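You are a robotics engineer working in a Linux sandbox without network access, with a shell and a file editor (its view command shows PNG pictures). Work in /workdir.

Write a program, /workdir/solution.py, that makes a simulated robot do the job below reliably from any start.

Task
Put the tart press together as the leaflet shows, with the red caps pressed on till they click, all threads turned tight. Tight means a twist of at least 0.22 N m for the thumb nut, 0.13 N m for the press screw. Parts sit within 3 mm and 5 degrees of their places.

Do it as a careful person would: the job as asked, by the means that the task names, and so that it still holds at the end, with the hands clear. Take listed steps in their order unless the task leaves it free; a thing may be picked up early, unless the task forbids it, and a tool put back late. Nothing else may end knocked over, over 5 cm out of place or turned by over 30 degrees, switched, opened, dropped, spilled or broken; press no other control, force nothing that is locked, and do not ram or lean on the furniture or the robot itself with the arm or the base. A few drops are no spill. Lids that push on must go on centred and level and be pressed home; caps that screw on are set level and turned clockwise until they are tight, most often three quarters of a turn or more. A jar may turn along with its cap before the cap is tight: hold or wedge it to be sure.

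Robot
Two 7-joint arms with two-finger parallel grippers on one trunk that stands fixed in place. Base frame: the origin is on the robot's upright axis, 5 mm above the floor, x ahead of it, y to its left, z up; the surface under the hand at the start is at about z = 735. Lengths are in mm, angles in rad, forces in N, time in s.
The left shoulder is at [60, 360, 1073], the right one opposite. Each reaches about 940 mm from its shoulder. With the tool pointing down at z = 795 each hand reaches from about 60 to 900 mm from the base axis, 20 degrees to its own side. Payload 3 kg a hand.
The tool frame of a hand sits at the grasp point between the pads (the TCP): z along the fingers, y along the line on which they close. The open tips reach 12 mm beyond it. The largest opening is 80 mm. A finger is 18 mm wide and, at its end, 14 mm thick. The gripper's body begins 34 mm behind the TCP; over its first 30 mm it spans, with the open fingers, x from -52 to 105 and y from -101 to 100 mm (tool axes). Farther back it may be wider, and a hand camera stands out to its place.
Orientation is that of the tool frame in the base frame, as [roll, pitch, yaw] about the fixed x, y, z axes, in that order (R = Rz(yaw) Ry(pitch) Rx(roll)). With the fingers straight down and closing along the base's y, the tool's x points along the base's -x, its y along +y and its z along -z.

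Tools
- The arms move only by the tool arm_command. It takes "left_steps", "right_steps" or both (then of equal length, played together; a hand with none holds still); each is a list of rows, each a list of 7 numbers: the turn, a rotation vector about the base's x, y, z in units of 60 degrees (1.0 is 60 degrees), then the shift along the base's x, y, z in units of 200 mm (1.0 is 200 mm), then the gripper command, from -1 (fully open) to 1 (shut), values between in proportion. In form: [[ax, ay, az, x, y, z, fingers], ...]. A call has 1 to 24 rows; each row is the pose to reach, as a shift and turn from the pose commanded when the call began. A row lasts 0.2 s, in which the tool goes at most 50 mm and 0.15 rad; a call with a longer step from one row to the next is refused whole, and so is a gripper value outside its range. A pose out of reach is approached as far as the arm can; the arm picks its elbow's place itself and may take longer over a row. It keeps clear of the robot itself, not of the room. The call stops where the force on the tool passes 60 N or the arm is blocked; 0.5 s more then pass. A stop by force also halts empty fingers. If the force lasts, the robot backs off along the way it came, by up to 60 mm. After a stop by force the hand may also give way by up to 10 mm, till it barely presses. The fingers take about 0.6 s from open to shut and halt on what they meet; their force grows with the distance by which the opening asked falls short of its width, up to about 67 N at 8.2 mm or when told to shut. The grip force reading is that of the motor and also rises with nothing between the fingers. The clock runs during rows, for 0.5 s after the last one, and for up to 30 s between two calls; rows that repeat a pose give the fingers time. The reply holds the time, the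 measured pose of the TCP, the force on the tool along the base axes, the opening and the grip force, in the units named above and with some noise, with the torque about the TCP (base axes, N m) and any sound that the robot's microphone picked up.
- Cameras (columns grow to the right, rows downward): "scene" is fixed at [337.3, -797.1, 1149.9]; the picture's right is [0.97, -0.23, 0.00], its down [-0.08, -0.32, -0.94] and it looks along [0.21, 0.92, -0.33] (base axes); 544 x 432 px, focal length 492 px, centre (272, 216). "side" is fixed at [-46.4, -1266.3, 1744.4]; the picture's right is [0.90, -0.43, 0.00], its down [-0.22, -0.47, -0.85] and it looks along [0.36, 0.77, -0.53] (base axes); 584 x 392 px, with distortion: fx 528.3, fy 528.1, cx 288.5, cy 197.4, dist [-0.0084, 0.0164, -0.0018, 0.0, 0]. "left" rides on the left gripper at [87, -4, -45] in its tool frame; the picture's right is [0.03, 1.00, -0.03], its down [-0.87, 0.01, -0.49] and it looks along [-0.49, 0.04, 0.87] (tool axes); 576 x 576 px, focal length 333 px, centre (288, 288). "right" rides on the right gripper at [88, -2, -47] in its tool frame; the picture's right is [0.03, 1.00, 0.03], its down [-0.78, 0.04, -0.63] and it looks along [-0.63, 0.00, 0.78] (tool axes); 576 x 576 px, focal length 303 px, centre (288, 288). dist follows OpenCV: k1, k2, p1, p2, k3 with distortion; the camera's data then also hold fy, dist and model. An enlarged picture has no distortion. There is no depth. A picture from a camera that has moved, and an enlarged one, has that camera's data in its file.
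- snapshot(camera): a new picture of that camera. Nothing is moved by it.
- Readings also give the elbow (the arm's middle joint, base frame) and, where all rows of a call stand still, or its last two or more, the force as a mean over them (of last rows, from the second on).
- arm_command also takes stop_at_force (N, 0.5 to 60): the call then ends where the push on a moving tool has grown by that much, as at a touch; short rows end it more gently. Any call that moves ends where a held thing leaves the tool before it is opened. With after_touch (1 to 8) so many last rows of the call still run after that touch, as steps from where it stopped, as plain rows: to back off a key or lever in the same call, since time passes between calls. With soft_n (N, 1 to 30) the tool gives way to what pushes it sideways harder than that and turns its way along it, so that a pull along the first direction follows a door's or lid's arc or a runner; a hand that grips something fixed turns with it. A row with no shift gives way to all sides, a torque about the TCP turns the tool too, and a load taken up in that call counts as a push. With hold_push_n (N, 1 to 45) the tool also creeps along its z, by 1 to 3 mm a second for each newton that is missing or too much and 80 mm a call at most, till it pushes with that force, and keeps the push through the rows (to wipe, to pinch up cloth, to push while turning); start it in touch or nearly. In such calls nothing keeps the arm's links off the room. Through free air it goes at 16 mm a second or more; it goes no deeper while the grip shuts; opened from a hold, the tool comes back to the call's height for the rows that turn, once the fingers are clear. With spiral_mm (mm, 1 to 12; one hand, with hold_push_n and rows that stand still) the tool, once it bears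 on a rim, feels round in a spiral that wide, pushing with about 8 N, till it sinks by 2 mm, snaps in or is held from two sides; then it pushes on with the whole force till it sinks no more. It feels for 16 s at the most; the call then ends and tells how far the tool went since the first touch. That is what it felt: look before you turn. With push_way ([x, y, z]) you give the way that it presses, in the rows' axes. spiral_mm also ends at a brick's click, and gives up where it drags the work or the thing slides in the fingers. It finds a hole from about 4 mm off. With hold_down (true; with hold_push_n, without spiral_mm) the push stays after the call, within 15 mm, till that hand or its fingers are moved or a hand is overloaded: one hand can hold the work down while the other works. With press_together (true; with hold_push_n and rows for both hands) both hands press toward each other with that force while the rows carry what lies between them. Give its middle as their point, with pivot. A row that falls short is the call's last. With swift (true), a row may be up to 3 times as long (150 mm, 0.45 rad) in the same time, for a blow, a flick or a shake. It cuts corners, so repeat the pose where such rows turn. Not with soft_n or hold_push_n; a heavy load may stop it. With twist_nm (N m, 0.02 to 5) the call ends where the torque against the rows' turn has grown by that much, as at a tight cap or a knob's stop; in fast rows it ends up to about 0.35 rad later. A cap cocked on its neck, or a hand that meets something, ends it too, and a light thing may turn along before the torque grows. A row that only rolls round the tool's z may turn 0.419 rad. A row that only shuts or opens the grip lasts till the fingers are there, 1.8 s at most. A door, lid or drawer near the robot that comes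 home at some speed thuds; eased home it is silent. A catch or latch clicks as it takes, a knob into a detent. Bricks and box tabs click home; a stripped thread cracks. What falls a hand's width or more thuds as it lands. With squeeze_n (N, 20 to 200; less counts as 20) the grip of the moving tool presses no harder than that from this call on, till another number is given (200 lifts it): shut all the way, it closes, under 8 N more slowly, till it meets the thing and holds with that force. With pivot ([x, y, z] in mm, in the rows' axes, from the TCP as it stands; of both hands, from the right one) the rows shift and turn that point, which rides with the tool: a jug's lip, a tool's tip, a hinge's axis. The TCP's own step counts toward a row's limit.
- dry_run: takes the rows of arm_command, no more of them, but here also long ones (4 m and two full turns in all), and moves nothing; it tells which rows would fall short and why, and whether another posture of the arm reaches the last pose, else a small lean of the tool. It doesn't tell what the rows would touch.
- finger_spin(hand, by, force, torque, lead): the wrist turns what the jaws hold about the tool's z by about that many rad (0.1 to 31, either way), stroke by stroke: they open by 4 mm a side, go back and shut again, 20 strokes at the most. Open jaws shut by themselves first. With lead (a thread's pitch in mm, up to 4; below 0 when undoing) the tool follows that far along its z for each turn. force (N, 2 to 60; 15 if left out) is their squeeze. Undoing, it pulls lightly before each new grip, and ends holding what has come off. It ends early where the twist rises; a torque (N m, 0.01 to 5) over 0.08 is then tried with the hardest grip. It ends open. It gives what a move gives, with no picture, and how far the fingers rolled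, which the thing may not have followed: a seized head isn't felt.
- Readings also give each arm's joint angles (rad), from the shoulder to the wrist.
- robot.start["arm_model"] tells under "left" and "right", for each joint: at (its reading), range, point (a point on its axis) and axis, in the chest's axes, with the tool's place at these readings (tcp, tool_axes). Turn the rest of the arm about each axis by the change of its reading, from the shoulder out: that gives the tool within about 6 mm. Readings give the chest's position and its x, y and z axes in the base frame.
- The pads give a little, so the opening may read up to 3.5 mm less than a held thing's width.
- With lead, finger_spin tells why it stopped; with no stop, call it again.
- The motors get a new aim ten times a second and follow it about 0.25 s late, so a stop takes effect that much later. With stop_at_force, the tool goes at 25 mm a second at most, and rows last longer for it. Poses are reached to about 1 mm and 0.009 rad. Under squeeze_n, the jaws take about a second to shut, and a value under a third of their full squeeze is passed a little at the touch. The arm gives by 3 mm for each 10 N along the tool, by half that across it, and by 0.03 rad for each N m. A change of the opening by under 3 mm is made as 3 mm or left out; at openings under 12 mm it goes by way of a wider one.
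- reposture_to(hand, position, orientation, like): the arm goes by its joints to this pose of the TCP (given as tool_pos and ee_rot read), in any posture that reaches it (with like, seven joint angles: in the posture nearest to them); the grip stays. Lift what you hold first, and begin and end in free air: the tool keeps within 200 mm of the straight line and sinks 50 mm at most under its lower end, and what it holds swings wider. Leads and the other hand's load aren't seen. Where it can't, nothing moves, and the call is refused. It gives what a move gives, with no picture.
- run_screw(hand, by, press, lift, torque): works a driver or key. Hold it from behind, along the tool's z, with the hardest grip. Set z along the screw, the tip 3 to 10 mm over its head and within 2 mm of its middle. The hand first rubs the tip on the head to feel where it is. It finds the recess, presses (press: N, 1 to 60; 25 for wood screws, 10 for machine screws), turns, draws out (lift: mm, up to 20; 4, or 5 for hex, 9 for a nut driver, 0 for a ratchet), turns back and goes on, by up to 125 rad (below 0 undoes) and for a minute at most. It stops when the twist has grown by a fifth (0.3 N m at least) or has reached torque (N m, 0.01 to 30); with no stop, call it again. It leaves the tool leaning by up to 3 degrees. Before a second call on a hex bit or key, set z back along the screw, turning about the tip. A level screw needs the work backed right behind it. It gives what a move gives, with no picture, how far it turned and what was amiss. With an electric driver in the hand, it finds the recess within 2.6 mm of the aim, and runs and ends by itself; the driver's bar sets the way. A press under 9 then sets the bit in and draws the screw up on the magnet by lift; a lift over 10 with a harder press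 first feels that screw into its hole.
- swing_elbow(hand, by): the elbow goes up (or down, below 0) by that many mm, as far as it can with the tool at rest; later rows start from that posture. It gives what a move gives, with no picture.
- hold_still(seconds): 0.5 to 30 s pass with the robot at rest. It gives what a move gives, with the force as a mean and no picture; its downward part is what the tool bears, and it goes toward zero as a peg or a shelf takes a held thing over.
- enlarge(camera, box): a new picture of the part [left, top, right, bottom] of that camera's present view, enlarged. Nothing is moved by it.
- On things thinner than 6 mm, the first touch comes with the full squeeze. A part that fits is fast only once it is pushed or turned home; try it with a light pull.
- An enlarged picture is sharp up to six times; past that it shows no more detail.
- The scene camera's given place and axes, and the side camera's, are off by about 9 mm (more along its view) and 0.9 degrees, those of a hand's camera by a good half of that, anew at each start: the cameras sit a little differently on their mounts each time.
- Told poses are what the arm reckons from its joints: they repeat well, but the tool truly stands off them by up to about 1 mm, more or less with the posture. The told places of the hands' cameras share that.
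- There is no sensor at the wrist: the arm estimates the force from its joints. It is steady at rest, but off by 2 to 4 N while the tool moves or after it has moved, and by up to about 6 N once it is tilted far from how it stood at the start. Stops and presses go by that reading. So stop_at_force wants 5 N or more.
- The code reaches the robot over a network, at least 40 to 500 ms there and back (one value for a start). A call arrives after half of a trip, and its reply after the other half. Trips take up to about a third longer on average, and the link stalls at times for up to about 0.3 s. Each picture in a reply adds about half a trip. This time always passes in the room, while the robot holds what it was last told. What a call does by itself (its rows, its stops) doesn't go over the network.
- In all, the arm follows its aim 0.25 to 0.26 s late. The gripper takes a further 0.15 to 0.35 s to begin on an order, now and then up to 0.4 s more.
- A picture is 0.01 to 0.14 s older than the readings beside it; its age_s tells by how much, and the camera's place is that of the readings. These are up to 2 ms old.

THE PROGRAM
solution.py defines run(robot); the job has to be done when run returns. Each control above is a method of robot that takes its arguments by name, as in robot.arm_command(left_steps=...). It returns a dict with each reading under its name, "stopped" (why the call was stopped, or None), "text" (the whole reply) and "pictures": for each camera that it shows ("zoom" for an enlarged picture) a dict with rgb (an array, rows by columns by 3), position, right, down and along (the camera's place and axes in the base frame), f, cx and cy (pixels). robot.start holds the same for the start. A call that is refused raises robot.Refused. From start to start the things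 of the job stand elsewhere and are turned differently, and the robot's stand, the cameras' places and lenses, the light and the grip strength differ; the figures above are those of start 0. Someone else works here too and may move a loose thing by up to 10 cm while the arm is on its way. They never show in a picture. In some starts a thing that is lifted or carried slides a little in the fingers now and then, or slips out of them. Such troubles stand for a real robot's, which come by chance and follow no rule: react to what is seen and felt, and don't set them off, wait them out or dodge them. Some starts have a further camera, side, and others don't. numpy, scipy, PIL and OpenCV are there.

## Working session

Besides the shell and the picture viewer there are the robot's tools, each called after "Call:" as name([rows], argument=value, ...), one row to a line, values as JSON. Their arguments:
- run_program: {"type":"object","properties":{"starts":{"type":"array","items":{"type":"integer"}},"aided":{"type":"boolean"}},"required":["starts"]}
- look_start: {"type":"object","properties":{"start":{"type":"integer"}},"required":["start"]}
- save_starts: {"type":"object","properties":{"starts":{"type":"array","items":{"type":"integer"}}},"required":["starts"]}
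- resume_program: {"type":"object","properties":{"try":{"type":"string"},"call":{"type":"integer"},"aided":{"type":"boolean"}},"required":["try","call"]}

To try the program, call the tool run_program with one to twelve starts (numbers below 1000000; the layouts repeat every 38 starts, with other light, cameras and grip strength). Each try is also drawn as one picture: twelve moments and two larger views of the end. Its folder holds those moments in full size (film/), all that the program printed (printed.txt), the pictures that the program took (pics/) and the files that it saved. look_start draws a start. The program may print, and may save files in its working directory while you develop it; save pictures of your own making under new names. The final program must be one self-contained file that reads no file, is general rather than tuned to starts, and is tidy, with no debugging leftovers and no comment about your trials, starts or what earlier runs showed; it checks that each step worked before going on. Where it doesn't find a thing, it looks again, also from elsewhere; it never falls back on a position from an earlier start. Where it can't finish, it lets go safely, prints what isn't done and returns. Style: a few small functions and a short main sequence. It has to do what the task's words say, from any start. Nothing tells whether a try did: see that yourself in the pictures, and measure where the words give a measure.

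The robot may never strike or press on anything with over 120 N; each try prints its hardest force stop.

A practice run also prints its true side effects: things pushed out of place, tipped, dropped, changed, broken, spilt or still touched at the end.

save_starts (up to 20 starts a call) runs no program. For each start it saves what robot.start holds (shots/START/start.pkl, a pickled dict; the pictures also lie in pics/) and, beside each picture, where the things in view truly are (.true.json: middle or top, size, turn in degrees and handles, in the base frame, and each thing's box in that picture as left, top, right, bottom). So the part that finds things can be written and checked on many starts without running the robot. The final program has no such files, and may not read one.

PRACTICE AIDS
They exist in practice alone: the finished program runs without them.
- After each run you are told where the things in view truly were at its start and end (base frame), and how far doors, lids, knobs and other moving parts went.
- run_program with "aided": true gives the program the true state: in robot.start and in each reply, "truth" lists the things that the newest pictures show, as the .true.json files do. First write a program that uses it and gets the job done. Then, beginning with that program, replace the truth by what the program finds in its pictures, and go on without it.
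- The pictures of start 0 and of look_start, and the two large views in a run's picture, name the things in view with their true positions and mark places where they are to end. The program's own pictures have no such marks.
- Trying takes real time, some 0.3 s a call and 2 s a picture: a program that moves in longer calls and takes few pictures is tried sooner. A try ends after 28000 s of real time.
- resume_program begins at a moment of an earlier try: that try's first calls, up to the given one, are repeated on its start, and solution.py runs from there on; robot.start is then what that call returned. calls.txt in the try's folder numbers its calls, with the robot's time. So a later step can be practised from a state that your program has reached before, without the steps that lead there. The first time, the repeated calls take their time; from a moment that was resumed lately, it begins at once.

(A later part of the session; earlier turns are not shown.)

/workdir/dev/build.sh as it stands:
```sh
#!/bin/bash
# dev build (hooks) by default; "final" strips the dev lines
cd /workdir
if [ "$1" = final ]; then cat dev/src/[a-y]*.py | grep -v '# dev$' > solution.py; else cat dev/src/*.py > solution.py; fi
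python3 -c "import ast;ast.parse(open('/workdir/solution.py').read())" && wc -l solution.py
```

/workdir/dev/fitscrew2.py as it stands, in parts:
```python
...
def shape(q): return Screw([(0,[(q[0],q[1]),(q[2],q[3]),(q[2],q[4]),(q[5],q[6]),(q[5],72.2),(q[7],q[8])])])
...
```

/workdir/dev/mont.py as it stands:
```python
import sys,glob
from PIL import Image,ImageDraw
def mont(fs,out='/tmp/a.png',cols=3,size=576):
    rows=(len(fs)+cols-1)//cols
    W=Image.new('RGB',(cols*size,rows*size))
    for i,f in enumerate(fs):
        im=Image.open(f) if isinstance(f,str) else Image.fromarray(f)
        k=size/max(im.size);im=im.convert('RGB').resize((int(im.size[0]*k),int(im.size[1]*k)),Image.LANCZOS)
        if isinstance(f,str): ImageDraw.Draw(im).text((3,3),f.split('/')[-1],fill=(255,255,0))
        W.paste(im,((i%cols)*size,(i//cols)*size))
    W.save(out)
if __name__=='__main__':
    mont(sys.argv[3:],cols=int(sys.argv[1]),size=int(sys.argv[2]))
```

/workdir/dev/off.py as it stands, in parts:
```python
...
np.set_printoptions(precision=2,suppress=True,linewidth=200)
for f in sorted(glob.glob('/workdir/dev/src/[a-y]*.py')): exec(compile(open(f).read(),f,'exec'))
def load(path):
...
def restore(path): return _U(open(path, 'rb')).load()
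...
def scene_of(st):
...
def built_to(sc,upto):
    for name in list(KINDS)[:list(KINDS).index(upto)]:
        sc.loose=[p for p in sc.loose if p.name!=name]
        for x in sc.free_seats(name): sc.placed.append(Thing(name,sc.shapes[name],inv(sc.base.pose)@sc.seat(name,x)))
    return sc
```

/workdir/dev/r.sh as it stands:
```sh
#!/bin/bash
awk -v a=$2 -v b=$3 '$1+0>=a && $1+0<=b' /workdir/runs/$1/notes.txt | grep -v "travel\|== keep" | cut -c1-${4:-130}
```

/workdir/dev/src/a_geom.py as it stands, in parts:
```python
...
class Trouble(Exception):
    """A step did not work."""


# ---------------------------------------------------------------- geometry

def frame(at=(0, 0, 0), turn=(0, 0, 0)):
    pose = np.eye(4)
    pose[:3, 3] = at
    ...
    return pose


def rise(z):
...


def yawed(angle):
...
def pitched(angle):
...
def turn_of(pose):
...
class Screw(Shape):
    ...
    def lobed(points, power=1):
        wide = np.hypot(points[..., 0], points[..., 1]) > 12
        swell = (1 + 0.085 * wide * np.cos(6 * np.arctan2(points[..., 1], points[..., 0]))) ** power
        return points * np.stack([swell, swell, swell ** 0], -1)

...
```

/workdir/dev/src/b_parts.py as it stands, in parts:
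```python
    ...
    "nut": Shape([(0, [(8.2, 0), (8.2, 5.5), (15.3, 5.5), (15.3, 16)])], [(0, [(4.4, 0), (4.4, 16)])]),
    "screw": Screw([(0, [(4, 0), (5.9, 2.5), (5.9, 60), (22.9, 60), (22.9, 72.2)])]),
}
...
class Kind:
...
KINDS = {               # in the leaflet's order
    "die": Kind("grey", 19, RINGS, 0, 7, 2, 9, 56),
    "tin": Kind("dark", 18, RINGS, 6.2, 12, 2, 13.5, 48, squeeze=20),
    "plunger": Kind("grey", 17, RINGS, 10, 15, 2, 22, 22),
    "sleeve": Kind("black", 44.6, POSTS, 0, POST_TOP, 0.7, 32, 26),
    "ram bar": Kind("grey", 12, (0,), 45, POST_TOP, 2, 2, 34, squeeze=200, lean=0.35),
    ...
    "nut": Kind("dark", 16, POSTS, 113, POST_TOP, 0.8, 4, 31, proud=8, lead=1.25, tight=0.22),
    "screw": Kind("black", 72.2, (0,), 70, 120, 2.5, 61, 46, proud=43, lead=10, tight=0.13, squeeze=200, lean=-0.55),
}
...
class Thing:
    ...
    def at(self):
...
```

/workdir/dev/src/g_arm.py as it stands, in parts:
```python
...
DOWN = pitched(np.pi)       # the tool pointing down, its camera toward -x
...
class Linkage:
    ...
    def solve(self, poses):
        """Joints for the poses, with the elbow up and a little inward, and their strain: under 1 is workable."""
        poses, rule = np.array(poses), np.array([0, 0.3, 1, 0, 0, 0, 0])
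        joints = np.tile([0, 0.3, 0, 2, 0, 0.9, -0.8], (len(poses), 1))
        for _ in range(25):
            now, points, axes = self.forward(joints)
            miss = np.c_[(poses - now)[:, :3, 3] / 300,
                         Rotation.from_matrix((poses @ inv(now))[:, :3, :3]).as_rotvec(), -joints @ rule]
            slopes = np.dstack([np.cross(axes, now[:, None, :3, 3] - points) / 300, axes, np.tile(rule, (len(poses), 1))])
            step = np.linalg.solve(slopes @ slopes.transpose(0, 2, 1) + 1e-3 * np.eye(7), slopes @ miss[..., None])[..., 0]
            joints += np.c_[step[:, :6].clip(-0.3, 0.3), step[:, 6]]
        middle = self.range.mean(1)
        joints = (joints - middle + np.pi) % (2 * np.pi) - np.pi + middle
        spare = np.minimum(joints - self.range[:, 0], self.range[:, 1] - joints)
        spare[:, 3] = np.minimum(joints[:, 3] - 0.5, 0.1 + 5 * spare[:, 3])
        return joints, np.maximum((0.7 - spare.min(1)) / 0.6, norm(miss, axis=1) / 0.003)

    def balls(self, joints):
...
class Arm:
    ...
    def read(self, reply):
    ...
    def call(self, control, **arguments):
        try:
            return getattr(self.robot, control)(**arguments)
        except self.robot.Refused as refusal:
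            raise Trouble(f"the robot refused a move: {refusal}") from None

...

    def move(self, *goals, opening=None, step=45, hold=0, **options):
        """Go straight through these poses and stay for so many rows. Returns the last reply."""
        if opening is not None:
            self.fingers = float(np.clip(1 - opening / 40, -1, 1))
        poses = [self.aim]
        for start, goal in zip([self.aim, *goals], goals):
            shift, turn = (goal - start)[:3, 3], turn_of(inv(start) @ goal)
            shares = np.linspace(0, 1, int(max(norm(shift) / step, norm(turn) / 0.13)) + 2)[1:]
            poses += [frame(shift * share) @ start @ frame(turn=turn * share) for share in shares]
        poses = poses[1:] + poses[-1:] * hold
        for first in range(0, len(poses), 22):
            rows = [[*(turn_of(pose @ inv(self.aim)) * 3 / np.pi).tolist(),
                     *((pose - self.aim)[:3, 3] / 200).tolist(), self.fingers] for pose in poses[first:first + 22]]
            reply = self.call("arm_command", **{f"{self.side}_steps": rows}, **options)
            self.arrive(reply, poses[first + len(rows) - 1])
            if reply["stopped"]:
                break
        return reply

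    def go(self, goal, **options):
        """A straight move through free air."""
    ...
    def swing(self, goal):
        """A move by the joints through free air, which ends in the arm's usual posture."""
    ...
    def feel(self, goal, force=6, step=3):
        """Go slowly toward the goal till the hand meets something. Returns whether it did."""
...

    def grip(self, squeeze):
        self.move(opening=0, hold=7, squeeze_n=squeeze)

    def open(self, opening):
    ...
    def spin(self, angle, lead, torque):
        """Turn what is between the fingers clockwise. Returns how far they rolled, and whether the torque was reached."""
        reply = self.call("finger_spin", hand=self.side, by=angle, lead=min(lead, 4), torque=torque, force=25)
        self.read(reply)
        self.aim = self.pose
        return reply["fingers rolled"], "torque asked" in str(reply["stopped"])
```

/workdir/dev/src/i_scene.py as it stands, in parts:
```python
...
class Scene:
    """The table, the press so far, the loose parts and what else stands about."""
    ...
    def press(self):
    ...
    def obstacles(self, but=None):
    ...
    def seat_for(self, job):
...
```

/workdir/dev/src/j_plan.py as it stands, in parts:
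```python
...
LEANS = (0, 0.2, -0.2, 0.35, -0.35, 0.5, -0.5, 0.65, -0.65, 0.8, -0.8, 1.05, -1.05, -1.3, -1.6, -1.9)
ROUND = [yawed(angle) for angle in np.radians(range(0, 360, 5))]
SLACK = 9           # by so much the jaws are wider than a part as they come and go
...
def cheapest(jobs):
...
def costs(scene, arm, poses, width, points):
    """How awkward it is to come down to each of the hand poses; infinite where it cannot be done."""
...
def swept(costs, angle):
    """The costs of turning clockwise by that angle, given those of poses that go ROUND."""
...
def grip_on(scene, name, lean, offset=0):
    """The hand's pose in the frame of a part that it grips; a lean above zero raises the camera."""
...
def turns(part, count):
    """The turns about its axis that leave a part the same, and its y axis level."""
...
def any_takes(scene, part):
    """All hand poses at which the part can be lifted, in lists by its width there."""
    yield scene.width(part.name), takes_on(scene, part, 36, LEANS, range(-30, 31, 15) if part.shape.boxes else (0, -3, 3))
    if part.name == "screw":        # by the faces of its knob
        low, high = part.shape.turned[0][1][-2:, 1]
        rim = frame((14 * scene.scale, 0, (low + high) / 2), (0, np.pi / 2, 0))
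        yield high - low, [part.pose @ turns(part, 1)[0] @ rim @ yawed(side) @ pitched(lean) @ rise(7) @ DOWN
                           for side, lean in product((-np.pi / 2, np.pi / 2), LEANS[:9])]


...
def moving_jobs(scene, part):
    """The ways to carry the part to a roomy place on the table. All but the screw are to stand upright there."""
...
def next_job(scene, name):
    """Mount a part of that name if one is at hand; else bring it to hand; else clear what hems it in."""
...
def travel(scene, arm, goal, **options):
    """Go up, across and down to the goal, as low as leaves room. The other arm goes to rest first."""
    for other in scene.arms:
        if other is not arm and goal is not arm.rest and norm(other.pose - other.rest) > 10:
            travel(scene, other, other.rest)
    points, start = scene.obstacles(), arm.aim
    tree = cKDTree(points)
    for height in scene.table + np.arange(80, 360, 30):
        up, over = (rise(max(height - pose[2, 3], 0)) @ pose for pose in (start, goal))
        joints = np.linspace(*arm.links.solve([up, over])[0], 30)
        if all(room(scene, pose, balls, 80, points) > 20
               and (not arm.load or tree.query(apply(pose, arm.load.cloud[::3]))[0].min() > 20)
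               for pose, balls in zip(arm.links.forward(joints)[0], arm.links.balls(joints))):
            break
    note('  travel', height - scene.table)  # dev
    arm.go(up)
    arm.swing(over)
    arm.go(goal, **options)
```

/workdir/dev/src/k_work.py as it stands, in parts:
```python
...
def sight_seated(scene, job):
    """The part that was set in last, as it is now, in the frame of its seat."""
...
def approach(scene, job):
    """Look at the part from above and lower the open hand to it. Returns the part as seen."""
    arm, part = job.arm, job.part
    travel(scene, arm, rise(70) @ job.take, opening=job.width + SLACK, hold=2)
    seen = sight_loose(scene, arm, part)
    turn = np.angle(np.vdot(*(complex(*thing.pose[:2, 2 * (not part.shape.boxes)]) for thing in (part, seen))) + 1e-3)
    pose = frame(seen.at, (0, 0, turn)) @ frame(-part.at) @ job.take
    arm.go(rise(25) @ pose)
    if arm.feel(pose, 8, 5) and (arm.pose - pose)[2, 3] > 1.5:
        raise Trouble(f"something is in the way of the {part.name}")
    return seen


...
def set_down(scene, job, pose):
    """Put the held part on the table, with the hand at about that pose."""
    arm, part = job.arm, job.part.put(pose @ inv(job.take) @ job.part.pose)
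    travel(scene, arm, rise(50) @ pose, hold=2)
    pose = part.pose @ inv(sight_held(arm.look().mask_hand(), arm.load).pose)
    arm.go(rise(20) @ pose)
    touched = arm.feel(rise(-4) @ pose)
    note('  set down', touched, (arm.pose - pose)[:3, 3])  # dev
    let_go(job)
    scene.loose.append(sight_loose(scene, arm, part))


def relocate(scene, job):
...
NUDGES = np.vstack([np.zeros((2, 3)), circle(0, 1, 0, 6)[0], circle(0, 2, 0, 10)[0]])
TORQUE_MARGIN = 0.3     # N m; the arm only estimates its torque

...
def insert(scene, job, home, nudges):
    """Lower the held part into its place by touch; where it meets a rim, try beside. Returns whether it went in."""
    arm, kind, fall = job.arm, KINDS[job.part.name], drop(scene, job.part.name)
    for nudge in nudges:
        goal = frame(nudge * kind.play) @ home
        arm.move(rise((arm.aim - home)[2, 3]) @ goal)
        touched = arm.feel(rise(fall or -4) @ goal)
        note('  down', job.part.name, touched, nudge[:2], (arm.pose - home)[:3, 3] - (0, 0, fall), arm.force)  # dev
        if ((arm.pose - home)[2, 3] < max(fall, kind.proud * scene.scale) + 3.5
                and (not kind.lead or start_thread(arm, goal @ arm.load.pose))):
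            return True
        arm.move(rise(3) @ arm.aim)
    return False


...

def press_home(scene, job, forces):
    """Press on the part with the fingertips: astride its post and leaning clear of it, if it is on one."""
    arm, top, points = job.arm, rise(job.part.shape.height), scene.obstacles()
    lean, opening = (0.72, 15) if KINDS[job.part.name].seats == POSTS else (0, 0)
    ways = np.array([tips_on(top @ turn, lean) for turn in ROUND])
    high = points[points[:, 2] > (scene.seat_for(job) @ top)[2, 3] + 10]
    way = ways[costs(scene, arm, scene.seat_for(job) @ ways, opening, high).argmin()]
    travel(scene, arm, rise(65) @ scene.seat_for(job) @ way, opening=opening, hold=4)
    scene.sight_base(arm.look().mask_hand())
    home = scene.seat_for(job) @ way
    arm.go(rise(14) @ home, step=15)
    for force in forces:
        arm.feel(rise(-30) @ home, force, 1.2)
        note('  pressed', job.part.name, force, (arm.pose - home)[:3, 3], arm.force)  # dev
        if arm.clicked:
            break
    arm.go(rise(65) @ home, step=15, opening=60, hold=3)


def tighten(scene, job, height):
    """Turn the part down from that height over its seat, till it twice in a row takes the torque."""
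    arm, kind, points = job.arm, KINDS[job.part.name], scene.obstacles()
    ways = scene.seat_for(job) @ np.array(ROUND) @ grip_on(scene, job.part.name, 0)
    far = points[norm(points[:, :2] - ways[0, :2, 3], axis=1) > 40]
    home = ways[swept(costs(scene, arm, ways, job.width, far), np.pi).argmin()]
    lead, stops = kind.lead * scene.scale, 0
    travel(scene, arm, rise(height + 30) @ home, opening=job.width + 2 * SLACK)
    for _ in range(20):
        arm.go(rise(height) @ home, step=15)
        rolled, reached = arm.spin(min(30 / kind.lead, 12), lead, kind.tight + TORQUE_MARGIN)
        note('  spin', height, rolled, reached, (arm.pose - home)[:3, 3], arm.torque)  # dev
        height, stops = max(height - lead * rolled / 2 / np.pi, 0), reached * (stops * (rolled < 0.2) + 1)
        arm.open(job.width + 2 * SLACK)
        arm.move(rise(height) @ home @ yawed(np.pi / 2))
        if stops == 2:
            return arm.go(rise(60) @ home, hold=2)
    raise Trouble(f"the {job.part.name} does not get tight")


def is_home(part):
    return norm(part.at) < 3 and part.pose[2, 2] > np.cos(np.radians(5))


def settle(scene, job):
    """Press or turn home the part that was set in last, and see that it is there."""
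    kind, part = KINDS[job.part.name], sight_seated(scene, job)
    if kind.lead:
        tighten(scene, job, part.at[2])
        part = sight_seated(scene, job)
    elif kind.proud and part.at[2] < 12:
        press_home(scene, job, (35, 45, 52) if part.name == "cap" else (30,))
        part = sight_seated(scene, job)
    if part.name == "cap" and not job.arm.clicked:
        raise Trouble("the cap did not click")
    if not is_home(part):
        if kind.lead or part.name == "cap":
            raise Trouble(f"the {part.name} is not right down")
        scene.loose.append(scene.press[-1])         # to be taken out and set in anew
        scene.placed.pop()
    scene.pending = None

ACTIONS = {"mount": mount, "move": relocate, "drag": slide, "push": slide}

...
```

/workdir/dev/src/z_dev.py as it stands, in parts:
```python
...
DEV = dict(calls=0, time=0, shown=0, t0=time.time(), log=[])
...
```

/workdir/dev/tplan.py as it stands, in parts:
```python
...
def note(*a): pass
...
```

View /tmp/a.png

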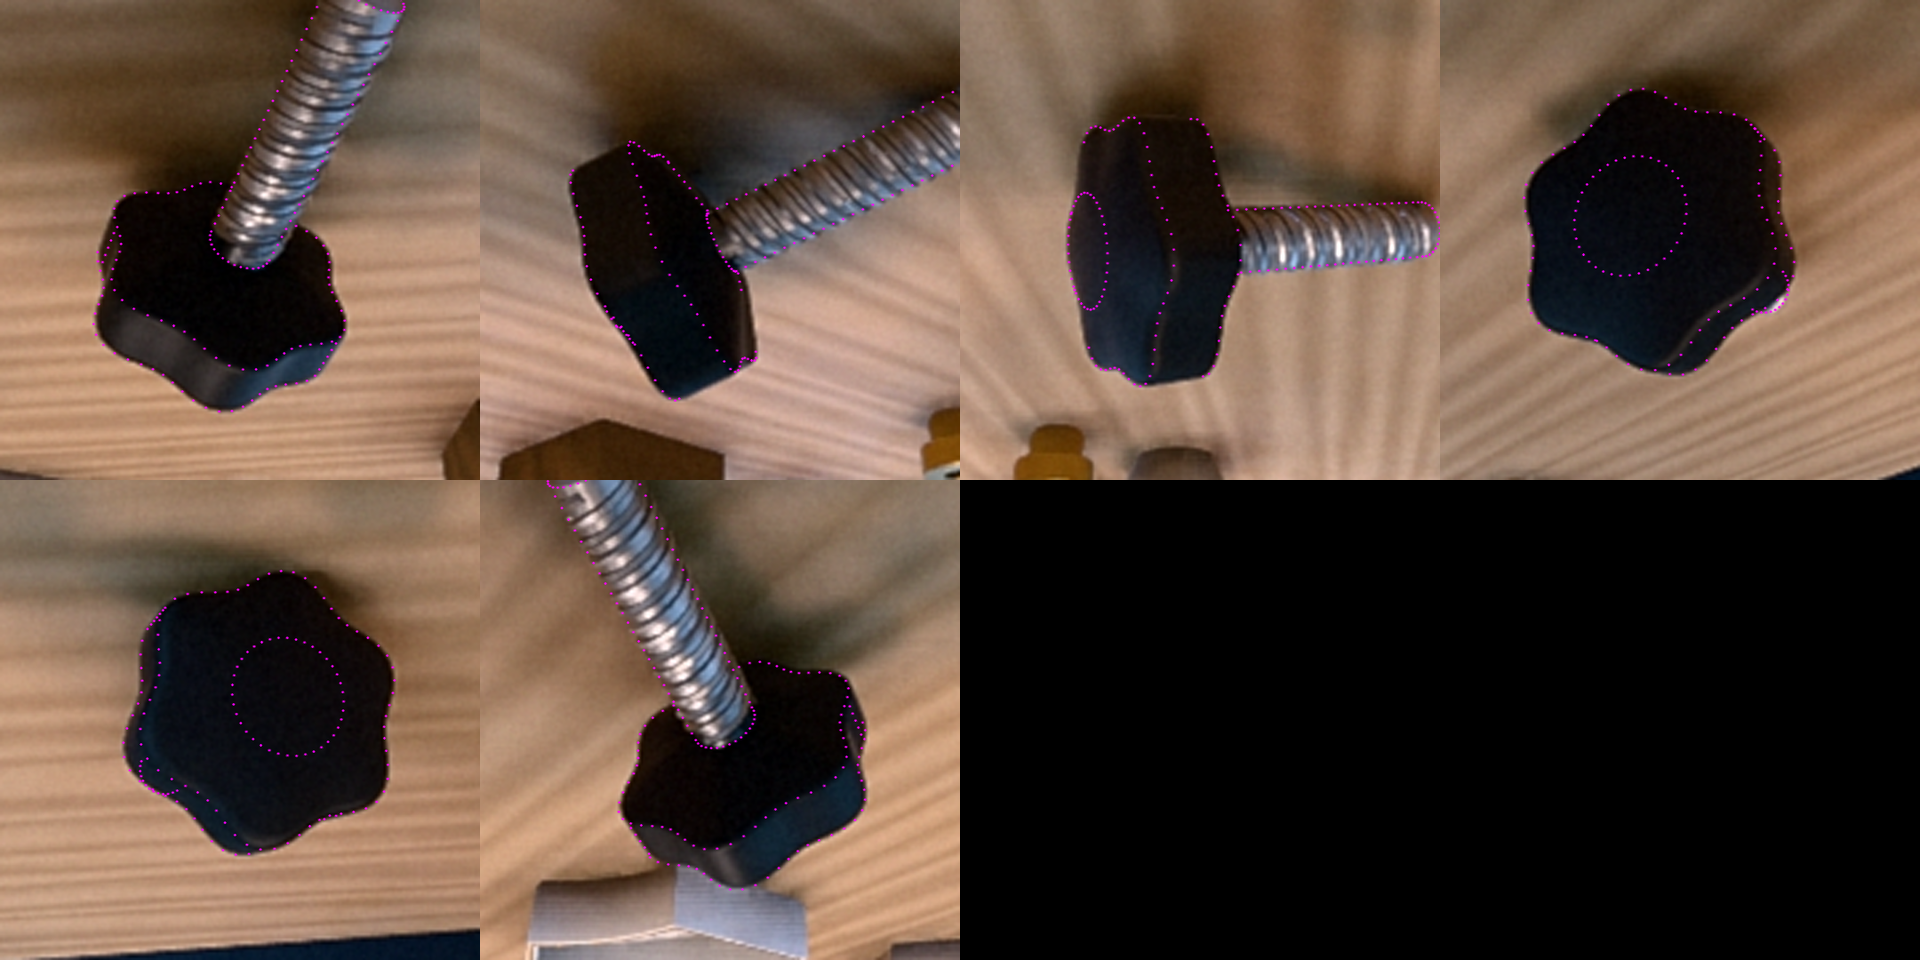

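```bash
cd /workdir && dev/r.sh 029_start4 728 1000 125 | grep -v " base \|loose [0-9]" | head -50; echo; grep -n "bush" runs/029_start6/notes.txt | grep -v "loose [0-9]" | cut -d: -f2- | cut -c1-120 | head -30
```

```text
728 mount screw left 4.50 [615.17 -34.29 749.47] [0.72 0.19 0.67] [570.42 192.89 902.14] [-0.83 0.18 -0.52]
732   loose screw [-0.43 2.66 0.04] 0.38
735   held screw [1.02 0.02 -0.79] [0.03 18.76 -0.01] 0.44 0.45 
736   gripped -0.01 [3.60 -0.30 2.30]
738    * arm_command {'stopped in row 3 (left hand)': 'the held thing left the tool; the commanded pose is now the measured o
738    move left [-55.29 -1.02 62.09] [0.01 -0.40 -5.11] [0.10 -0.40 0.90]
738   TROUBLE <run_path>.Trouble: the left hand did not get where it was sent
786 mount screw left 5.24 [624.60 -26.89 749.47] [0.71 0.21 0.67] [570.42 192.89 902.14] [-0.83 0.18 -0.52]
790   loose screw [-1.05 1.84 0.02] 0.40
793   held screw [3.65 0.18 -2.32] [-0.36 -3.02 0.21] 0.33 0.44 SLID
794   gripped -0.01 [2.50 1.10 1.90]
797   TROUBLE <run_path>.Trouble: the robot refused a move: it found no way there; nothing moved
801   held screw [-3.79 -0.12 0.99] [0.31 -148.40 -0.16] 0.35 0.65 SLID
803   set down True [0.15 -0.20 11.48]
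806   loose screw [3.04 1.00 0.02] 0.38
854 mount screw left 5.93 [628.06 -28.80 749.47] [0.72 0.19 0.67] [570.42 192.89 902.14] [-0.83 0.18 -0.52]
858   loose screw [0.55 1.49 0.00] 0.45
861   held screw [0.69 -0.00 -0.97] [0.32 15.85 -0.18] 0.50 0.48 
862   gripped -0.01 [1.30 1.10 1.60]
865   TROUBLE <run_path>.Trouble: the robot refused a move: it found no way there; nothing moved
869   held screw [0.19 -0.03 -0.12] [0.13 -2.54 -0.08] 0.51 0.50 
871   set down True [-0.25 0.02 20.17]
874   loose screw [-2.74 7.76 -0.01] 0.04
972 == end sim 2192.40 real 1667.27

283 == keep bush sim 525.30 real 445.64
283 mount bush right 4.67 [730.74 -424.28 741.00] [-0.26 -0.97 -0.00] [622.29 -110.31 843.38] [-1.00 -0.02 0.00]
290   loose bush [-0.87 0.87 -0.04] 0.78
293   held bush [-0.19 -0.05 -0.28] [0.02 -7.90 0.00] 0.69 0.73 
299   held bush [-0.24 -0.05 -0.15] [-0.01 -1.55 -0.00] 0.88 0.89 
302   down bush False [0.00 0.00] [0.72 -0.08 0.46] [2.50 -1.50 1.10]
305   seated bush [0.05 -0.08 8.50] [-3.29 -3.38] 0.71
311   pressed bush 30 [0.46 0.12 5.84] [-1.00 -2.10 2.20]
313   seated bush [0.15 -0.14 6.12] [-4.48 -1.58] 0.88
313 == keep bush sim 580.70 real 489.15
313 mount bush right 7.25 [694.65 84.87 741.00] [1.00 0.00 -0.00] [618.49 86.67 844.61] [-1.00 -0.02 0.00]
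317   loose bush [-1.84 0.60 -0.03] 0.83
320   held bush [0.11 -0.02 -0.02] [0.01 2.17 -0.00] 0.77 0.78 
326   held bush [-0.18 -0.07 -0.08] [-0.09 -4.67 0.00] 0.80 0.83 
329   down bush False [0.00 0.00] [0.65 0.16 0.41] [1.70 0.60 -0.50]
332   seated bush [0.15 -0.03 4.99] [-7.90 0.43] 0.76
338   pressed bush 30 [1.20 -0.30 2.64] [-2.50 -1.50 2.00]
340   seated bush [0.03 -0.16 2.61] [-7.63 2.08] 0.85
340 == keep bush sim 634.80 real 534.91
340 move bush left 12.00 [622.85 -109.88 809.52] [-0.19 -0.77 0.60] [497.88 -43.67 761.88] [0.40 0.69 0.61]
347   loose bush [0.02 -1.03 -0.02] 0.84
350   held bush [-0.33 0.09 0.07] [0.01 -3.79 0.01] 0.46 0.50 
402 == keep bush sim 737.50 real 628.17
446 == keep bush sim 816.60 real 687.33
490 == keep bush sim 895.40 real 745.97
534 == keep bush sim 975.30 real 805.91
578 == keep bush sim 1056.10 real 869.19
```

```bash
cd /workdir && grep -H -B3 -A1 "left the tool" runs/*/notes.txt | cut -c6-150 | sed 's/notes.txt//' | head -40; grep -H "SLID" runs/02[5-9]*/notes.txt | cut -c6-130 | sed 's/notes.txt//'; grep -H pressed runs/029*/notes.txt | cut -c6-100 | sed 's/notes.txt//'
```

```text
027_start4/-165   held plunger [0.62 0.15 -0.42] [0.48 2.38 -0.00] 0.54 0.56 
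027_start4/-166   gripped -1.12 [1.90 0.90 1.40]
027_start4/-167   travel 140.00
027_start4/:169    * reposture_to {'stopped (left hand)': 'the held thing left the tool; the commanded pose is now the measured one'}
027_start4/-169    move left [-383.15 -31.25 0.63] [0.64 1.94 1092.65] [0.60 -0.20 1.20]

029_start4/-90   held die [-0.16 0.04 -0.25] [0.12 2.50 -0.00] 0.78 0.78 
029_start4/-91   gripped -1.35 [1.90 0.20 -0.30]
029_start4/-92   travel 200.00
029_start4/:94    * reposture_to {'heard': 'thud', 'stopped (left hand)': 'the held thing left the tool; the commanded pose is now the m
029_start4/-94    move left [-293.00 139.97 0.76] [4.51 1.21 1358.54] [2.60 -1.20 1.20]

029_start4/-675   loose screw [0.05 1.19 -0.01] 0.46
029_start4/-678   held screw [0.51 -0.07 -0.32] [0.04 8.59 -0.05] 0.31 0.38 
029_start4/-679   gripped 0.99 [1.70 0.80 0.30]
029_start4/:680    * arm_command {'stopped in row 3 (left hand)': 'the held thing left the tool; the commanded pose is now the measured 
029_start4/-680    move left [0.33 0.02 -0.36] [-0.79 3.45 2.63] [3.30 0.00 -0.40]

029_start4/-735   held screw [1.02 0.02 -0.79] [0.03 18.76 -0.01] 0.44 0.45 
029_start4/-736   gripped -0.01 [3.60 -0.30 2.30]
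029_start4/-737   travel 260.00
029_start4/:738    * arm_command {'stopped in row 3 (left hand)': 'the held thing left the tool; the commanded pose is now the measured 
029_start4/-738    move left [-55.29 -1.02 62.09] [0.01 -0.40 -5.11] [0.10 -0.40 0.90]

029_start6/-351   gripped -1.40 [0.50 0.90 0.10]
029_start6/-353   TROUBLE <run_path>.Trouble: the left hand did not get where it was sent
029_start6/-353   travel 200.00
029_start6/:354    * arm_command {'stopped in row 2 (left hand)': 'the held thing left the tool; the commanded pose is now the measured 
029_start6/-354    move left [-2.02 0.39 2.10] [1.25 -3.40 -0.83] [0.20 1.00 -2.10]
029_start2/:362   held cap [10.48 0.00 -3.16] [-0.01 149.18 0.00] 0.06 0.19 SLID
029_start2/:657   held screw [2.72 0.10 -2.06] [-0.17 -4.96 0.11] 0.41 0.55 SLID
029_start4/:335   held ram bar [-1.79 0.22 5.14] [-0.06 -1.94 -0.09] 0.45 0.83 SLID
029_start4/:793   held screw [3.65 0.18 -2.32] [-0.36 -3.02 0.21] 0.33 0.44 SLID
029_start4/:801   held screw [-3.79 -0.12 0.99] [0.31 -148.40 -0.16] 0.35 0.65 SLID
029_start1/:276   pressed bush 30 [1.08 -0.42 4.08] [1.60 -0.10 2.70]
029_start2/:322   pressed bush 30 [0.82 -1.09 1.33] [3.10 -4.30 2.30]
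029_start2/:350   pressed bush 30 [1.04 0.18 0.59] [0.10 -2.30 4.60]
029_start2/:436   pressed cap 35 [1.83 -0.37 0.30] [-17.70 13.50 55.40]
029_start2/:467   pressed cap 35 [1.74 0.25 0.60] [1.60 -1.90 4.10]
029_start2/:495   pressed pad 30 [1.29 0.64 0.72] [2.10 -3.00 4.90]
029_start4/:370   pressed bush 30 [0.22 0.20 1.85] [-0.30 0.60 2.90]
029_start4/:418   pressed bush 30 [0.53 -0.61 1.06] [-0.40 -1.50 2.00]
029_start4/:446   pressed cap 35 [3.02 0.23 0.59] [1.50 1.60 7.30]
029_start4/:492   pressed cap 35 [4.05 -0.80 0.54] [1.70 0.50 6.00]
029_start4/:520   pressed pad 30 [3.06 -0.61 0.57] [2.00 3.40 4.00]
029_start6/:311   pressed bush 30 [0.46 0.12 5.84] [-1.00 -2.10 2.20]
029_start6/:338   pressed bush 30 [1.20 -0.30 2.64] [-2.50 -1.50 2.00]
```

```bash
cd /workdir && python3 - <<'E'
import pickle
s=pickle.load(open('shots/0/start.pkl','rb')); print(s['arm_model']['left']['range'])
E
grep -H "  spin" runs/029_start[24]/notes.txt | cut -c10-100 | sed 's/notes.txt//' | awk '$5=="True" || $3+0<1'
```

```text
[[-2.86234, 2.86234], [-1.72788, 1.72788], [-2.86234, 2.86234], [0.10472, 3.03687], [-2.86234, 2.86234], [-0.57596, 3.12414], [-3.64774, 2.07694]]
start2/:569   spin 0.68 9.90 True [-0.61 -0.04 -1.55] [-0.09 -0.21 0.08]
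start2/:573   spin 0 0.79 True [-1.01 -0.64 -0.25] [-0.12 -0.17 -0.01]
start2/:577   spin 0 1.05 True [-0.31 -0.14 0.35] [-0.29 0.00 0.00]
start2/:581   spin 0 4.33 False [-28.61 9.66 -3.95] [-0.06 0.04 0.01]
start2/:585   spin 0 3.32 True [-0.61 -0.34 0.25] [-0.06 -0.08 0.17]
start2/:589   spin 0 0.02 True [0.49 0.46 0.15] [-0.18 -0.01 0.07]
start2/:627   spin 1.26 9.70 True [-0.44 0.22 -0.77] [-0.35 -0.22 0.20]
start2/:631   spin 0 5.13 True [0.16 1.22 0.13] [-0.16 -0.03 0.15]
start2/:635   spin 0 0.38 True [0.16 -0.08 0.23] [-0.27 0.02 -0.05]
start2/:639   spin 0 1.10 True [-0.04 -0.08 -0.07] [-0.09 -0.23 0.08]
start2/:643   spin 0 0.02 True [0.46 0.32 -0.27] [-0.13 -0.03 0.09]
start2/:713   spin 2.36 1.59 True [-0.18 0.27 0.80] [-0.22 -0.21 0.01]
start2/:717   spin 0 0.02 True [-0.18 0.07 0.20] [0.14 -0.19 -0.10]
start4/:595   spin 0.55 6.41 True [0.31 -0.31 0.62] [-0.35 -0.15 0.01]
start4/:599   spin 0 4.97 True [-0.09 -0.51 1.12] [-0.24 0.27 -0.04]
start4/:603   spin 0 0.19 True [0.51 -0.41 0.22] [-0.33 0.23 -0.08]
start4/:663   spin 0.14 5.48 True [-0.08 0.27 -0.88] [-0.27 0.08 -0.01]
start4/:667   spin 0 0.02 True [-0.18 -0.23 -0.18] [-0.30 0.15 0.06]
```

```bash
cd /workdir && dev/r.sh 029_start2 577 585 420; sed -n '581,583p' runs/029_start2/calls.txt | cut -c1-300
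```

```text
577    * finger_spin {'fingers rolled': 1.047, 'strokes': 4}
577   spin 0 1.05 True [-0.31 -0.14 0.35] [-0.29 0.00 0.00]
581    * finger_spin {'fingers rolled': 4.328, 'strokes': 3}
581   spin 0 4.33 False [-28.61 9.66 -3.95] [-0.06 0.04 0.01]
585    * finger_spin {'fingers rolled': 3.316, 'strokes': 4}
585   spin 0 3.32 True [-0.61 -0.34 0.25] [-0.06 -0.08 0.17]
581 1163.7 s finger_spin
582 1165.5 s arm_command
583 1169.3 s arm_command
```

```bash
cd /workdir && cp -r dev/src dev/src_029 && cat > dev/ed.py <<'E'
def sub(f,a,b,n=1):
    p='/workdir/dev/src/'+f+'.py'; s=open(p).read(); assert s.count(a)==n,(f,a,s.count(a)); open(p,'w').write(s.replace(a,b))
E
python3 - <<'E'
exec(open('dev/ed.py').read())
sub('a_geom','(1 + 0.085 * wide * np.cos(6 * np.arctan2(points[..., 1], points[..., 0]))) ** power','(1 - 0.155 * wide * np.sin(3 * np.arctan2(points[..., 1], points[..., 0])) ** 2) ** power')
sub('b_parts','[(4, 0), (5.9, 2.5), (5.9, 60), (22.9, 60), (22.9, 72.2)]','[(1.8, 0), (6, 2.7), (6, 56.8), (24.6, 62.2), (24.6, 73.7), (10, 78.6)]')
sub('b_parts','Kind("black", 72.2, (0,), 70, 120, 2.5, 61, 46, proud=43, lead=10, tight=0.13, squeeze=200, lean=-0.55)','Kind("black", 73.7, (0,), 68.8, 119, 2, 59, 48, proud=41, lead=10, tight=0.13, squeeze=30, lean=-0.55)')
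sub('j_plan','''        low, high = part.shape.turned[0][1][-2:, 1]
        rim = frame((14 * scene.scale, 0, (low + high) / 2), (0, np.pi / 2, 0))
        yield high - low, [part.pose @ turns(part, 1)[0] @ rim @ yawed(side) @ pitched(lean) @ rise(7) @ DOWN
                           for side, lean in product((-np.pi / 2, np.pi / 2), LEANS[:9])]
''','''        rim = frame(np.multiply((14, 0, 68), scene.scale), (0, np.pi / 2, 0))
        yield 19 * scene.scale, [part.pose @ turns(part, 1)[0] @ rim @ yawed(side) @ pitched(lean) @ rise(7) @ DOWN
                                 for side, lean in product((-np.pi / 2, np.pi / 2), LEANS[:9])]
''')
sub('g_arm','''0.1 + 5 * spare[:, 3])
''','''0.1 + 5 * spare[:, 3])
        spare[:, 5] = np.minimum(2 * joints[:, 5] - 0.2, spare[:, 5])       # the wrist locks up when straight
''')
sub('g_arm','''    def grip(self, squeeze):''','''    def land(self, goal, force=6, step=3):
        """Feel toward the goal, and once more after a touch, since the force reading can mislead."""
        return self.feel(goal, force, step) and self.feel(goal, force, step)

    def grip(self, squeeze):''')
sub('g_arm','''        return reply["fingers rolled"], "torque asked" in str(reply["stopped"])
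''','''        if reply['stopped']: note('  spin stop', str(reply['stopped'])[:90])  # dev
        return reply["fingers rolled"], bool(reply["stopped"])

    def twist(self, torque, width):
        """Grip what is between the fingers and try it slowly clockwise. Returns whether it withstands the torque."""
        self.grip(3000 * torque / width)
        return self.opening > width - 6 and bool(self.move(self.aim @ yawed(0.32), turn_step=0.015, twist_nm=torque)["stopped"])
''')
sub('g_arm','''Returns how far they rolled, and whether the torque was reached."""''','''Returns how far they rolled, and whether they were stopped."""''')
sub('g_arm','opening=None, step=45, hold=0,','opening=None, step=45, turn_step=0.13, hold=0,')
sub('g_arm','norm(turn) / 0.13)','norm(turn) / turn_step)')
sub('k_work','if arm.feel(pose, 8, 5) and','if arm.land(pose, 8, 5) and')
sub('k_work','''    touched = arm.feel(rise(-4) @ pose)
    note('  set down', touched, (arm.pose - pose)[:3, 3])  # dev
''','''    if arm.land(rise(-4) @ pose) and (arm.pose - pose)[2, 3] > 12:
        raise Trouble(f"there is no room for the {part.name}")
    note('  set down', (arm.pose - pose)[:3, 3])  # dev
''')
sub('k_work','''        touched = arm.feel(rise(fall or -4) @ goal)
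        note('  down', job.part.name, touched, nudge[:2],''','''        arm.feel(rise(fall or -4) @ goal)
        note('  down', job.part.name, nudge[:2],''')
sub('k_work','def press_home(scene, job, forces):','def press_home(scene, job):')
sub('k_work','(0.72, 15) if','(0.72, 16) if')
sub('k_work','@ way, opening=opening, hold=4)','@ way, opening=2 * opening, hold=4)')
sub('k_work','''    for force in forces:
        arm.feel(rise(-30) @ home, force, 1.2)
        note('  pressed', job.part.name, force, (arm.pose - home)[:3, 3], arm.force)  # dev
        if arm.clicked:
            break
''','''    arm.move(opening=opening, hold=3)
    arm.feel(home)
    for force in PRESSES:
        arm.feel(rise(-28) @ arm.aim, force, 1.3)
        note('  pressed', job.part.name, force, (arm.pose - home)[:3, 3], arm.force)  # dev
        if arm.clicked or job.part.name != "cap" and (arm.pose - home)[2, 3] < 1:
            break
        arm.move(rise(2) @ arm.aim)
''')
sub('k_work','''TORQUE_MARGIN = 0.3 ''','''PRESSES = (35, 45, 52)  # N
TORQUE_MARGIN = 0.3 ''')
s=open('dev/src/k_work.py').read()
a=s.index('def tighten'); b=s.index('ACTIONS =')
s=s[:a]+'''def tighten(scene, job, height):
    """Turn the part down from that height over its seat, till it withstands the torque."""
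    arm, kind, points = job.arm, KINDS[job.part.name], scene.obstacles()
    ways = scene.seat_for(job) @ np.array(ROUND) @ grip_on(scene, job.part.name, 0)
    far = points[norm(points[:, :2] - ways[0, :2, 3], axis=1) > 40]
    home = ways[swept(costs(scene, arm, ways, job.width, far), np.pi).argmin()]
    lead, torque = kind.lead * scene.scale, kind.tight + TORQUE_MARGIN
    travel(scene, arm, rise(height + 30) @ home, opening=job.width + 2 * SLACK)
    for _ in range(16):
        arm.go(rise(height) @ home, step=15)
        rolled, stopped = arm.spin(min(30 / kind.lead, 12), lead, torque)
        note('  spin', height, rolled, stopped, (arm.pose - home)[:3, 3], arm.torque)  # dev
        height = max(height - lead * rolled / 2 / np.pi, 0)
        arm.open(job.width + 2 * SLACK)
        arm.go(rise(height) @ home @ yawed(np.pi / 2))
        if stopped or height < 2:
            tight = arm.twist(torque, job.width)
            note('  twist', tight, turn_of(inv(home) @ arm.pose)[2] - np.pi / 2, arm.torque, arm.force, str(DEV['last']['stopped'])[:50])  # dev
            arm.open(job.width + 2 * SLACK)
            if tight:
                return arm.go(rise(60) @ arm.aim, hold=2)
    raise Trouble(f"the {job.part.name} does not get tight")


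def is_home(part):
    return norm(part.at) < 2.5 and part.pose[2, 2] > np.cos(np.radians(4))


def settle(scene, job):
    """Press or turn home the part that was set in last, and see that it is there."""
    kind, part = KINDS[job.part.name], sight_seated(scene, job)
    if kind.proud and part.at[2] < kind.proud + 6:
        if kind.lead:
            tighten(scene, job, part.at[2])
        else:
            press_home(scene, job)
        if part.name == "cap" and not job.arm.clicked:
            raise Trouble("the cap did not click")
        if not is_home(sight_seated(scene, job)):
            raise Trouble(f"the {part.name} is not right down")
    elif not is_home(part):
        scene.loose.append(scene.press[-1])         # to be taken out and set in anew
        scene.placed.pop()
    scene.pending = None


'''+s[b:]
open('dev/src/k_work.py','w').write(s)
sub('j_plan','''    arm.swing(over)
    arm.go(goal''','''    try:
        arm.swing(over)
    except Refusal:
        arm.go(over)
    arm.go(goal''')
sub('g_arm','raise Trouble(f"the robot refused','raise Refusal(f"the robot refused')
sub('a_geom','''    """A step did not work."""
''','''    """A step did not work."""


class Refusal(Trouble):
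    """The robot would not make a move."""
''')
E
grep -h "seated" runs/02[5-9]*/notes.txt | sed 's/[][]//g; s/ram bar/bar/' | awk '{n[$3]++; d=sqrt($4^2+$5^2+$6^2); t=sqrt($7^2+$8^2); if(d<4){if(d>D[$3])D[$3]=d; if(t>T[$3])T[$3]=t}} END{for(k in n)print k,n[k],D[k],T[k]}'; grep -h -A12 "move screw" runs/*/notes.txt | grep "move screw\|gripped" | cut -c1-150
```

```text
cap 12 2.06315 7.53897
tin 14 1.486 10.1818
nut 8 0.457165 10.9444
pad 6 1.00787 5.43721
die 14 0.980051 12.5216
bush 33 3.26149 7.90843
plunger 11 1.32827 10.1344
bridge 2 0.645678 5.4677
screw 2 0.364692 7.56625
bar 5 1.05494 5.53686
sleeve 10 1.26862 8.7103
597 move screw right 7.97 [527.52 -258.66 738.29] [-0.22 -0.97 -0.02] [409.49 -0.00 762.79] [1.00 -0.00 -0.02]
605   gripped 43.50 42.79 [59.73 -0.12 21.91] [-1.80 -0.90 1.60]
```

```bash
cd /workdir && cat dev/tplan.py; mkdir -p dev/oldscenes && mv dev/scene*.pkl dev/oldscenes/; cat > dev/t5.py <<'E'
exec(open('/workdir/dev/off.py').read())
def note(*a): pass
for st in map(int,sys.argv[1:]):
    sc=scene_of(st); old=restore(f'/workdir/dev/oldscenes/scene{st}.pkl')
    a,b=([p for p in s.loose if p.name=='screw'] for s in (sc,old))
    print(st,len(sc.loose),len(old.loose),*( [round(a[0].score,2),round(b[0].score,2),a[0].middle-b[0].middle,a[0].pose[:3,2]-b[0].pose[:3,2]] if a else ['NONE']),flush=True)
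E
export OMP_NUM_THREADS=1; (python3 dev/t5.py $(seq 0 2 27) > /tmp/a.txt 2>&1 &  python3 dev/t5.py $(seq 1 2 27) > /tmp/b.txt 2>&1; wait); sort -n /tmp/a.txt /tmp/b.txt
```

```text
exec(open('/workdir/dev/off.py').read())
def note(*a): pass
for a in sys.argv[1:]:
    sc=scene_of(int(a)) if a.isdigit() else restore(a); t0=time.time()
    out=[f'{a}:']
    for name in KINDS:
        for k in range(8):
            if not sc.free_seats(name): break
            try: j=next_job(sc,name)
            except Trouble as e: j=None
            if j is None or k==7:
                out.append(f'{name}:NONE'); part=[p for p in sc.loose if p.name==name][0]; j=Job('mount',0,None,part,0,None,sc.base.pose)
            if j.action=='mount':
                x=min(sc.free_seats(name),key=lambda x:norm((sc.seat(name,x)-j.leave)[:2,3]))
                if j.cost>7.5: out.append(f'{name}:c{j.cost:.0f}')
                sc.loose.remove(j.part); sc.placed.append(Thing(name,sc.shapes[name],inv(sc.base.pose)@sc.seat(name,x)))
            else:
                g=inv(j.part.pose)@j.take
                out.append(f"{j.part.name[:3]}{'' if j.part.name==name else '!'}:{j.action}{norm((j.leave-j.take)[:3,3]):.0f}("+(f'{g[0,3]:.0f},' if j.part.shape.boxes else '')+f"{np.arccos(-j.take[2,2].clip(-1,1)):.1f},c{j.cost:.0f})")
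                j.part.pose=j.leave@inv(g)
    print(' '.join(out),f'{time.time()-t0:.0f}s',flush=True)
0 18 18 1.66 1.83 [-0.18  0.65  1.28] [-0.01 -0.    0.01]
1 18 18 1.68 1.85 [-1.71  0.57  1.87] [0.01 0.01 0.01]
2 18 18 1.8 1.78 [0.66 0.02 1.86] [-0.01 -0.01  0.01]
3 18 18 1.72 1.7 [-0.6  -0.14  1.41] [ 0.01 -0.    0.01]
4 18 18 1.81 1.83 [-1.81 -0.08  1.6 ] [0.   0.   0.01]
5 18 18 1.71 1.73 [-0.03  0.41  1.27] [-0.01 -0.01  0.01]
6 18 18 1.84 2.03 [-0.32  1.04  1.4 ] [-0.01 -0.    0.01]
7 18 18 1.92 1.89 [-0.07 -0.06  1.41] [-0.01  0.    0.01]
8 18 18 1.64 1.72 [0.05 0.85 1.43] [-0.01 -0.    0.01]
9 18 18 1.7 1.64 [ 0.28 -0.29  1.42] [-0.    0.    0.01]
10 18 18 1.8 1.74 [0.77 0.4  1.88] [-0.01  0.01  0.01]
11 18 18 1.77 1.86 [-0.15  1.46  1.41] [-0.01  0.    0.01]
12 18 18 1.67 1.66 [-0.31  1.33  1.43] [ 0.01 -0.01  0.01]
13 18 18 1.71 1.86 [-2.    1.84  1.9 ] [-0.01 -0.01  0.01]
14 18 18 1.8 1.87 [ 1.08 -0.89  1.87] [-0.01 -0.    0.01]
15 18 18 1.5 1.76 [-2.94  0.42  1.88] [0.06 0.06 0.01]
16 18 18 1.78 1.72 [-0.04 -0.1   1.42] [-0.    0.    0.01]
17 18 18 1.94 1.8 [-0.34 -0.83  1.4 ] [-0.01  0.    0.01]
18 18 18 1.91 1.98 [-1.03  0.37  1.39] [0.   0.01 0.01]
19 18 18 1.78 1.81 [-0.58  0.73  1.27] [-0.03  0.    0.01]
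20 18 18 1.62 1.82 [-0.54  2.21  1.88] [-0.04 -0.01  0.01]
21 18 18 1.66 1.6 [ 2.06 -1.71  1.26] [ 0.02 -0.02  0.01]
22 18 18 1.61 1.65 [-0.7   0.51  1.27] [-0.06  0.05  0.01]
23 18 18 1.75 1.67 [ 0.36 -0.34  1.6 ] [-0.    0.    0.01]
24 18 18 1.91 1.83 [-0.08  0.48  1.41] [-0.01  0.01  0.01]
25 18 18 1.58 1.64 [0.1  1.57 1.89] [ 0.01 -0.04  0.01]
26 18 18 1.73 1.63 [-0.42 -0.31  1.6 ] [-0.02  0.    0.01]
27 18 18 1.72 1.77 [-0.32 -0.19  1.39] [ 0.01 -0.01  0.01]
```

```bash
cd /workdir && dev/build.sh && export OMP_NUM_THREADS=1; cat > dev/t6.py <<'E'
exec(open('/workdir/dev/off.py').read())
def note(*a): pass
for st in map(int,sys.argv[1:]):
    sc=built_to(scene_of(st),'screw'); out=[]
    for k in range(3):
        try: j=next_job(sc,'screw')
        except Trouble: out.append('NONE'); break
        out.append(f'{j.action} w{j.width:.0f} c{j.cost:.1f}')
        if j.action=='mount': break
        j.part.pose=j.leave@inv(j.take)@j.part.pose
    print(st,*out,end=' | ',flush=True)
E
(python3 dev/t6.py $(seq 0 2 27) > /tmp/a.txt 2>&1 &  python3 dev/t6.py $(seq 1 2 27) > /tmp/b.txt 2>&1; wait); cat /tmp/a.txt /tmp/b.txt
```

```text
1485 solution.py
0 move w45 c8.2 mount w45 c4.2 | 2 mount w47 c4.0 | 4 mount w47 c4.3 | 6 move w45 c8.1 mount w45 c4.2 | 8 move w18 c9.5 mount w46 c4.2 | 10 move w48 c8.4 mount w48 c4.1 | 12 mount w44 c4.8 | 14 mount w48 c4.0 | 16 move w45 c8.2 mount w45 c4.2 | 18 move w18 c8.6 mount w45 c4.2 | 20 move w48 c8.1 mount w48 c4.2 | 22 mount w45 c4.1 | 24 mount w45 c7.9 | 26 move w18 c8.3 mount w46 c4.1 | 1 move w19 c8.6 mount w48 c4.2 | 3 move w18 c9.3 mount w46 c4.2 | 5 mount w44 c5.3 | 7 move w18 c8.6 mount w45 c4.2 | 9 mount w45 c4.4 | 11 move w45 c8.3 mount w45 c4.1 | 13 move w19 c8.5 mount w47 c4.2 | 15 mount w48 c4.1 | 17 move w18 c8.6 mount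 w45 c4.2 | 19 move w18 c8.7 mount w45 c4.2 | 21 move w18 c8.3 mount w45 c4.2 | 23 move w46 c8.3 mount w46 c4.2 | 25 move w47 c8.1 mount w47 c4.2 | 27 mount w45 c4.8 | 
```

```bash
cd /workdir && cat > dev/exp.py <<'E'
def _run(robot):
    scene = Scene([Arm(robot, "left"), Arm(robot, "right")])
    for k in range(2):
        part = [p for p in scene.loose if p.name == 'screw'][0]
        job = cheapest(j for j in moving_jobs(scene, part) if (j.width < 30) == (k == 0))
        if job:
            note(job.action, job.width, job.cost, job.take[:3, 2])
            relocate(scene, job)
E
dev/build.sh
```

```text
1485 solution.py
```

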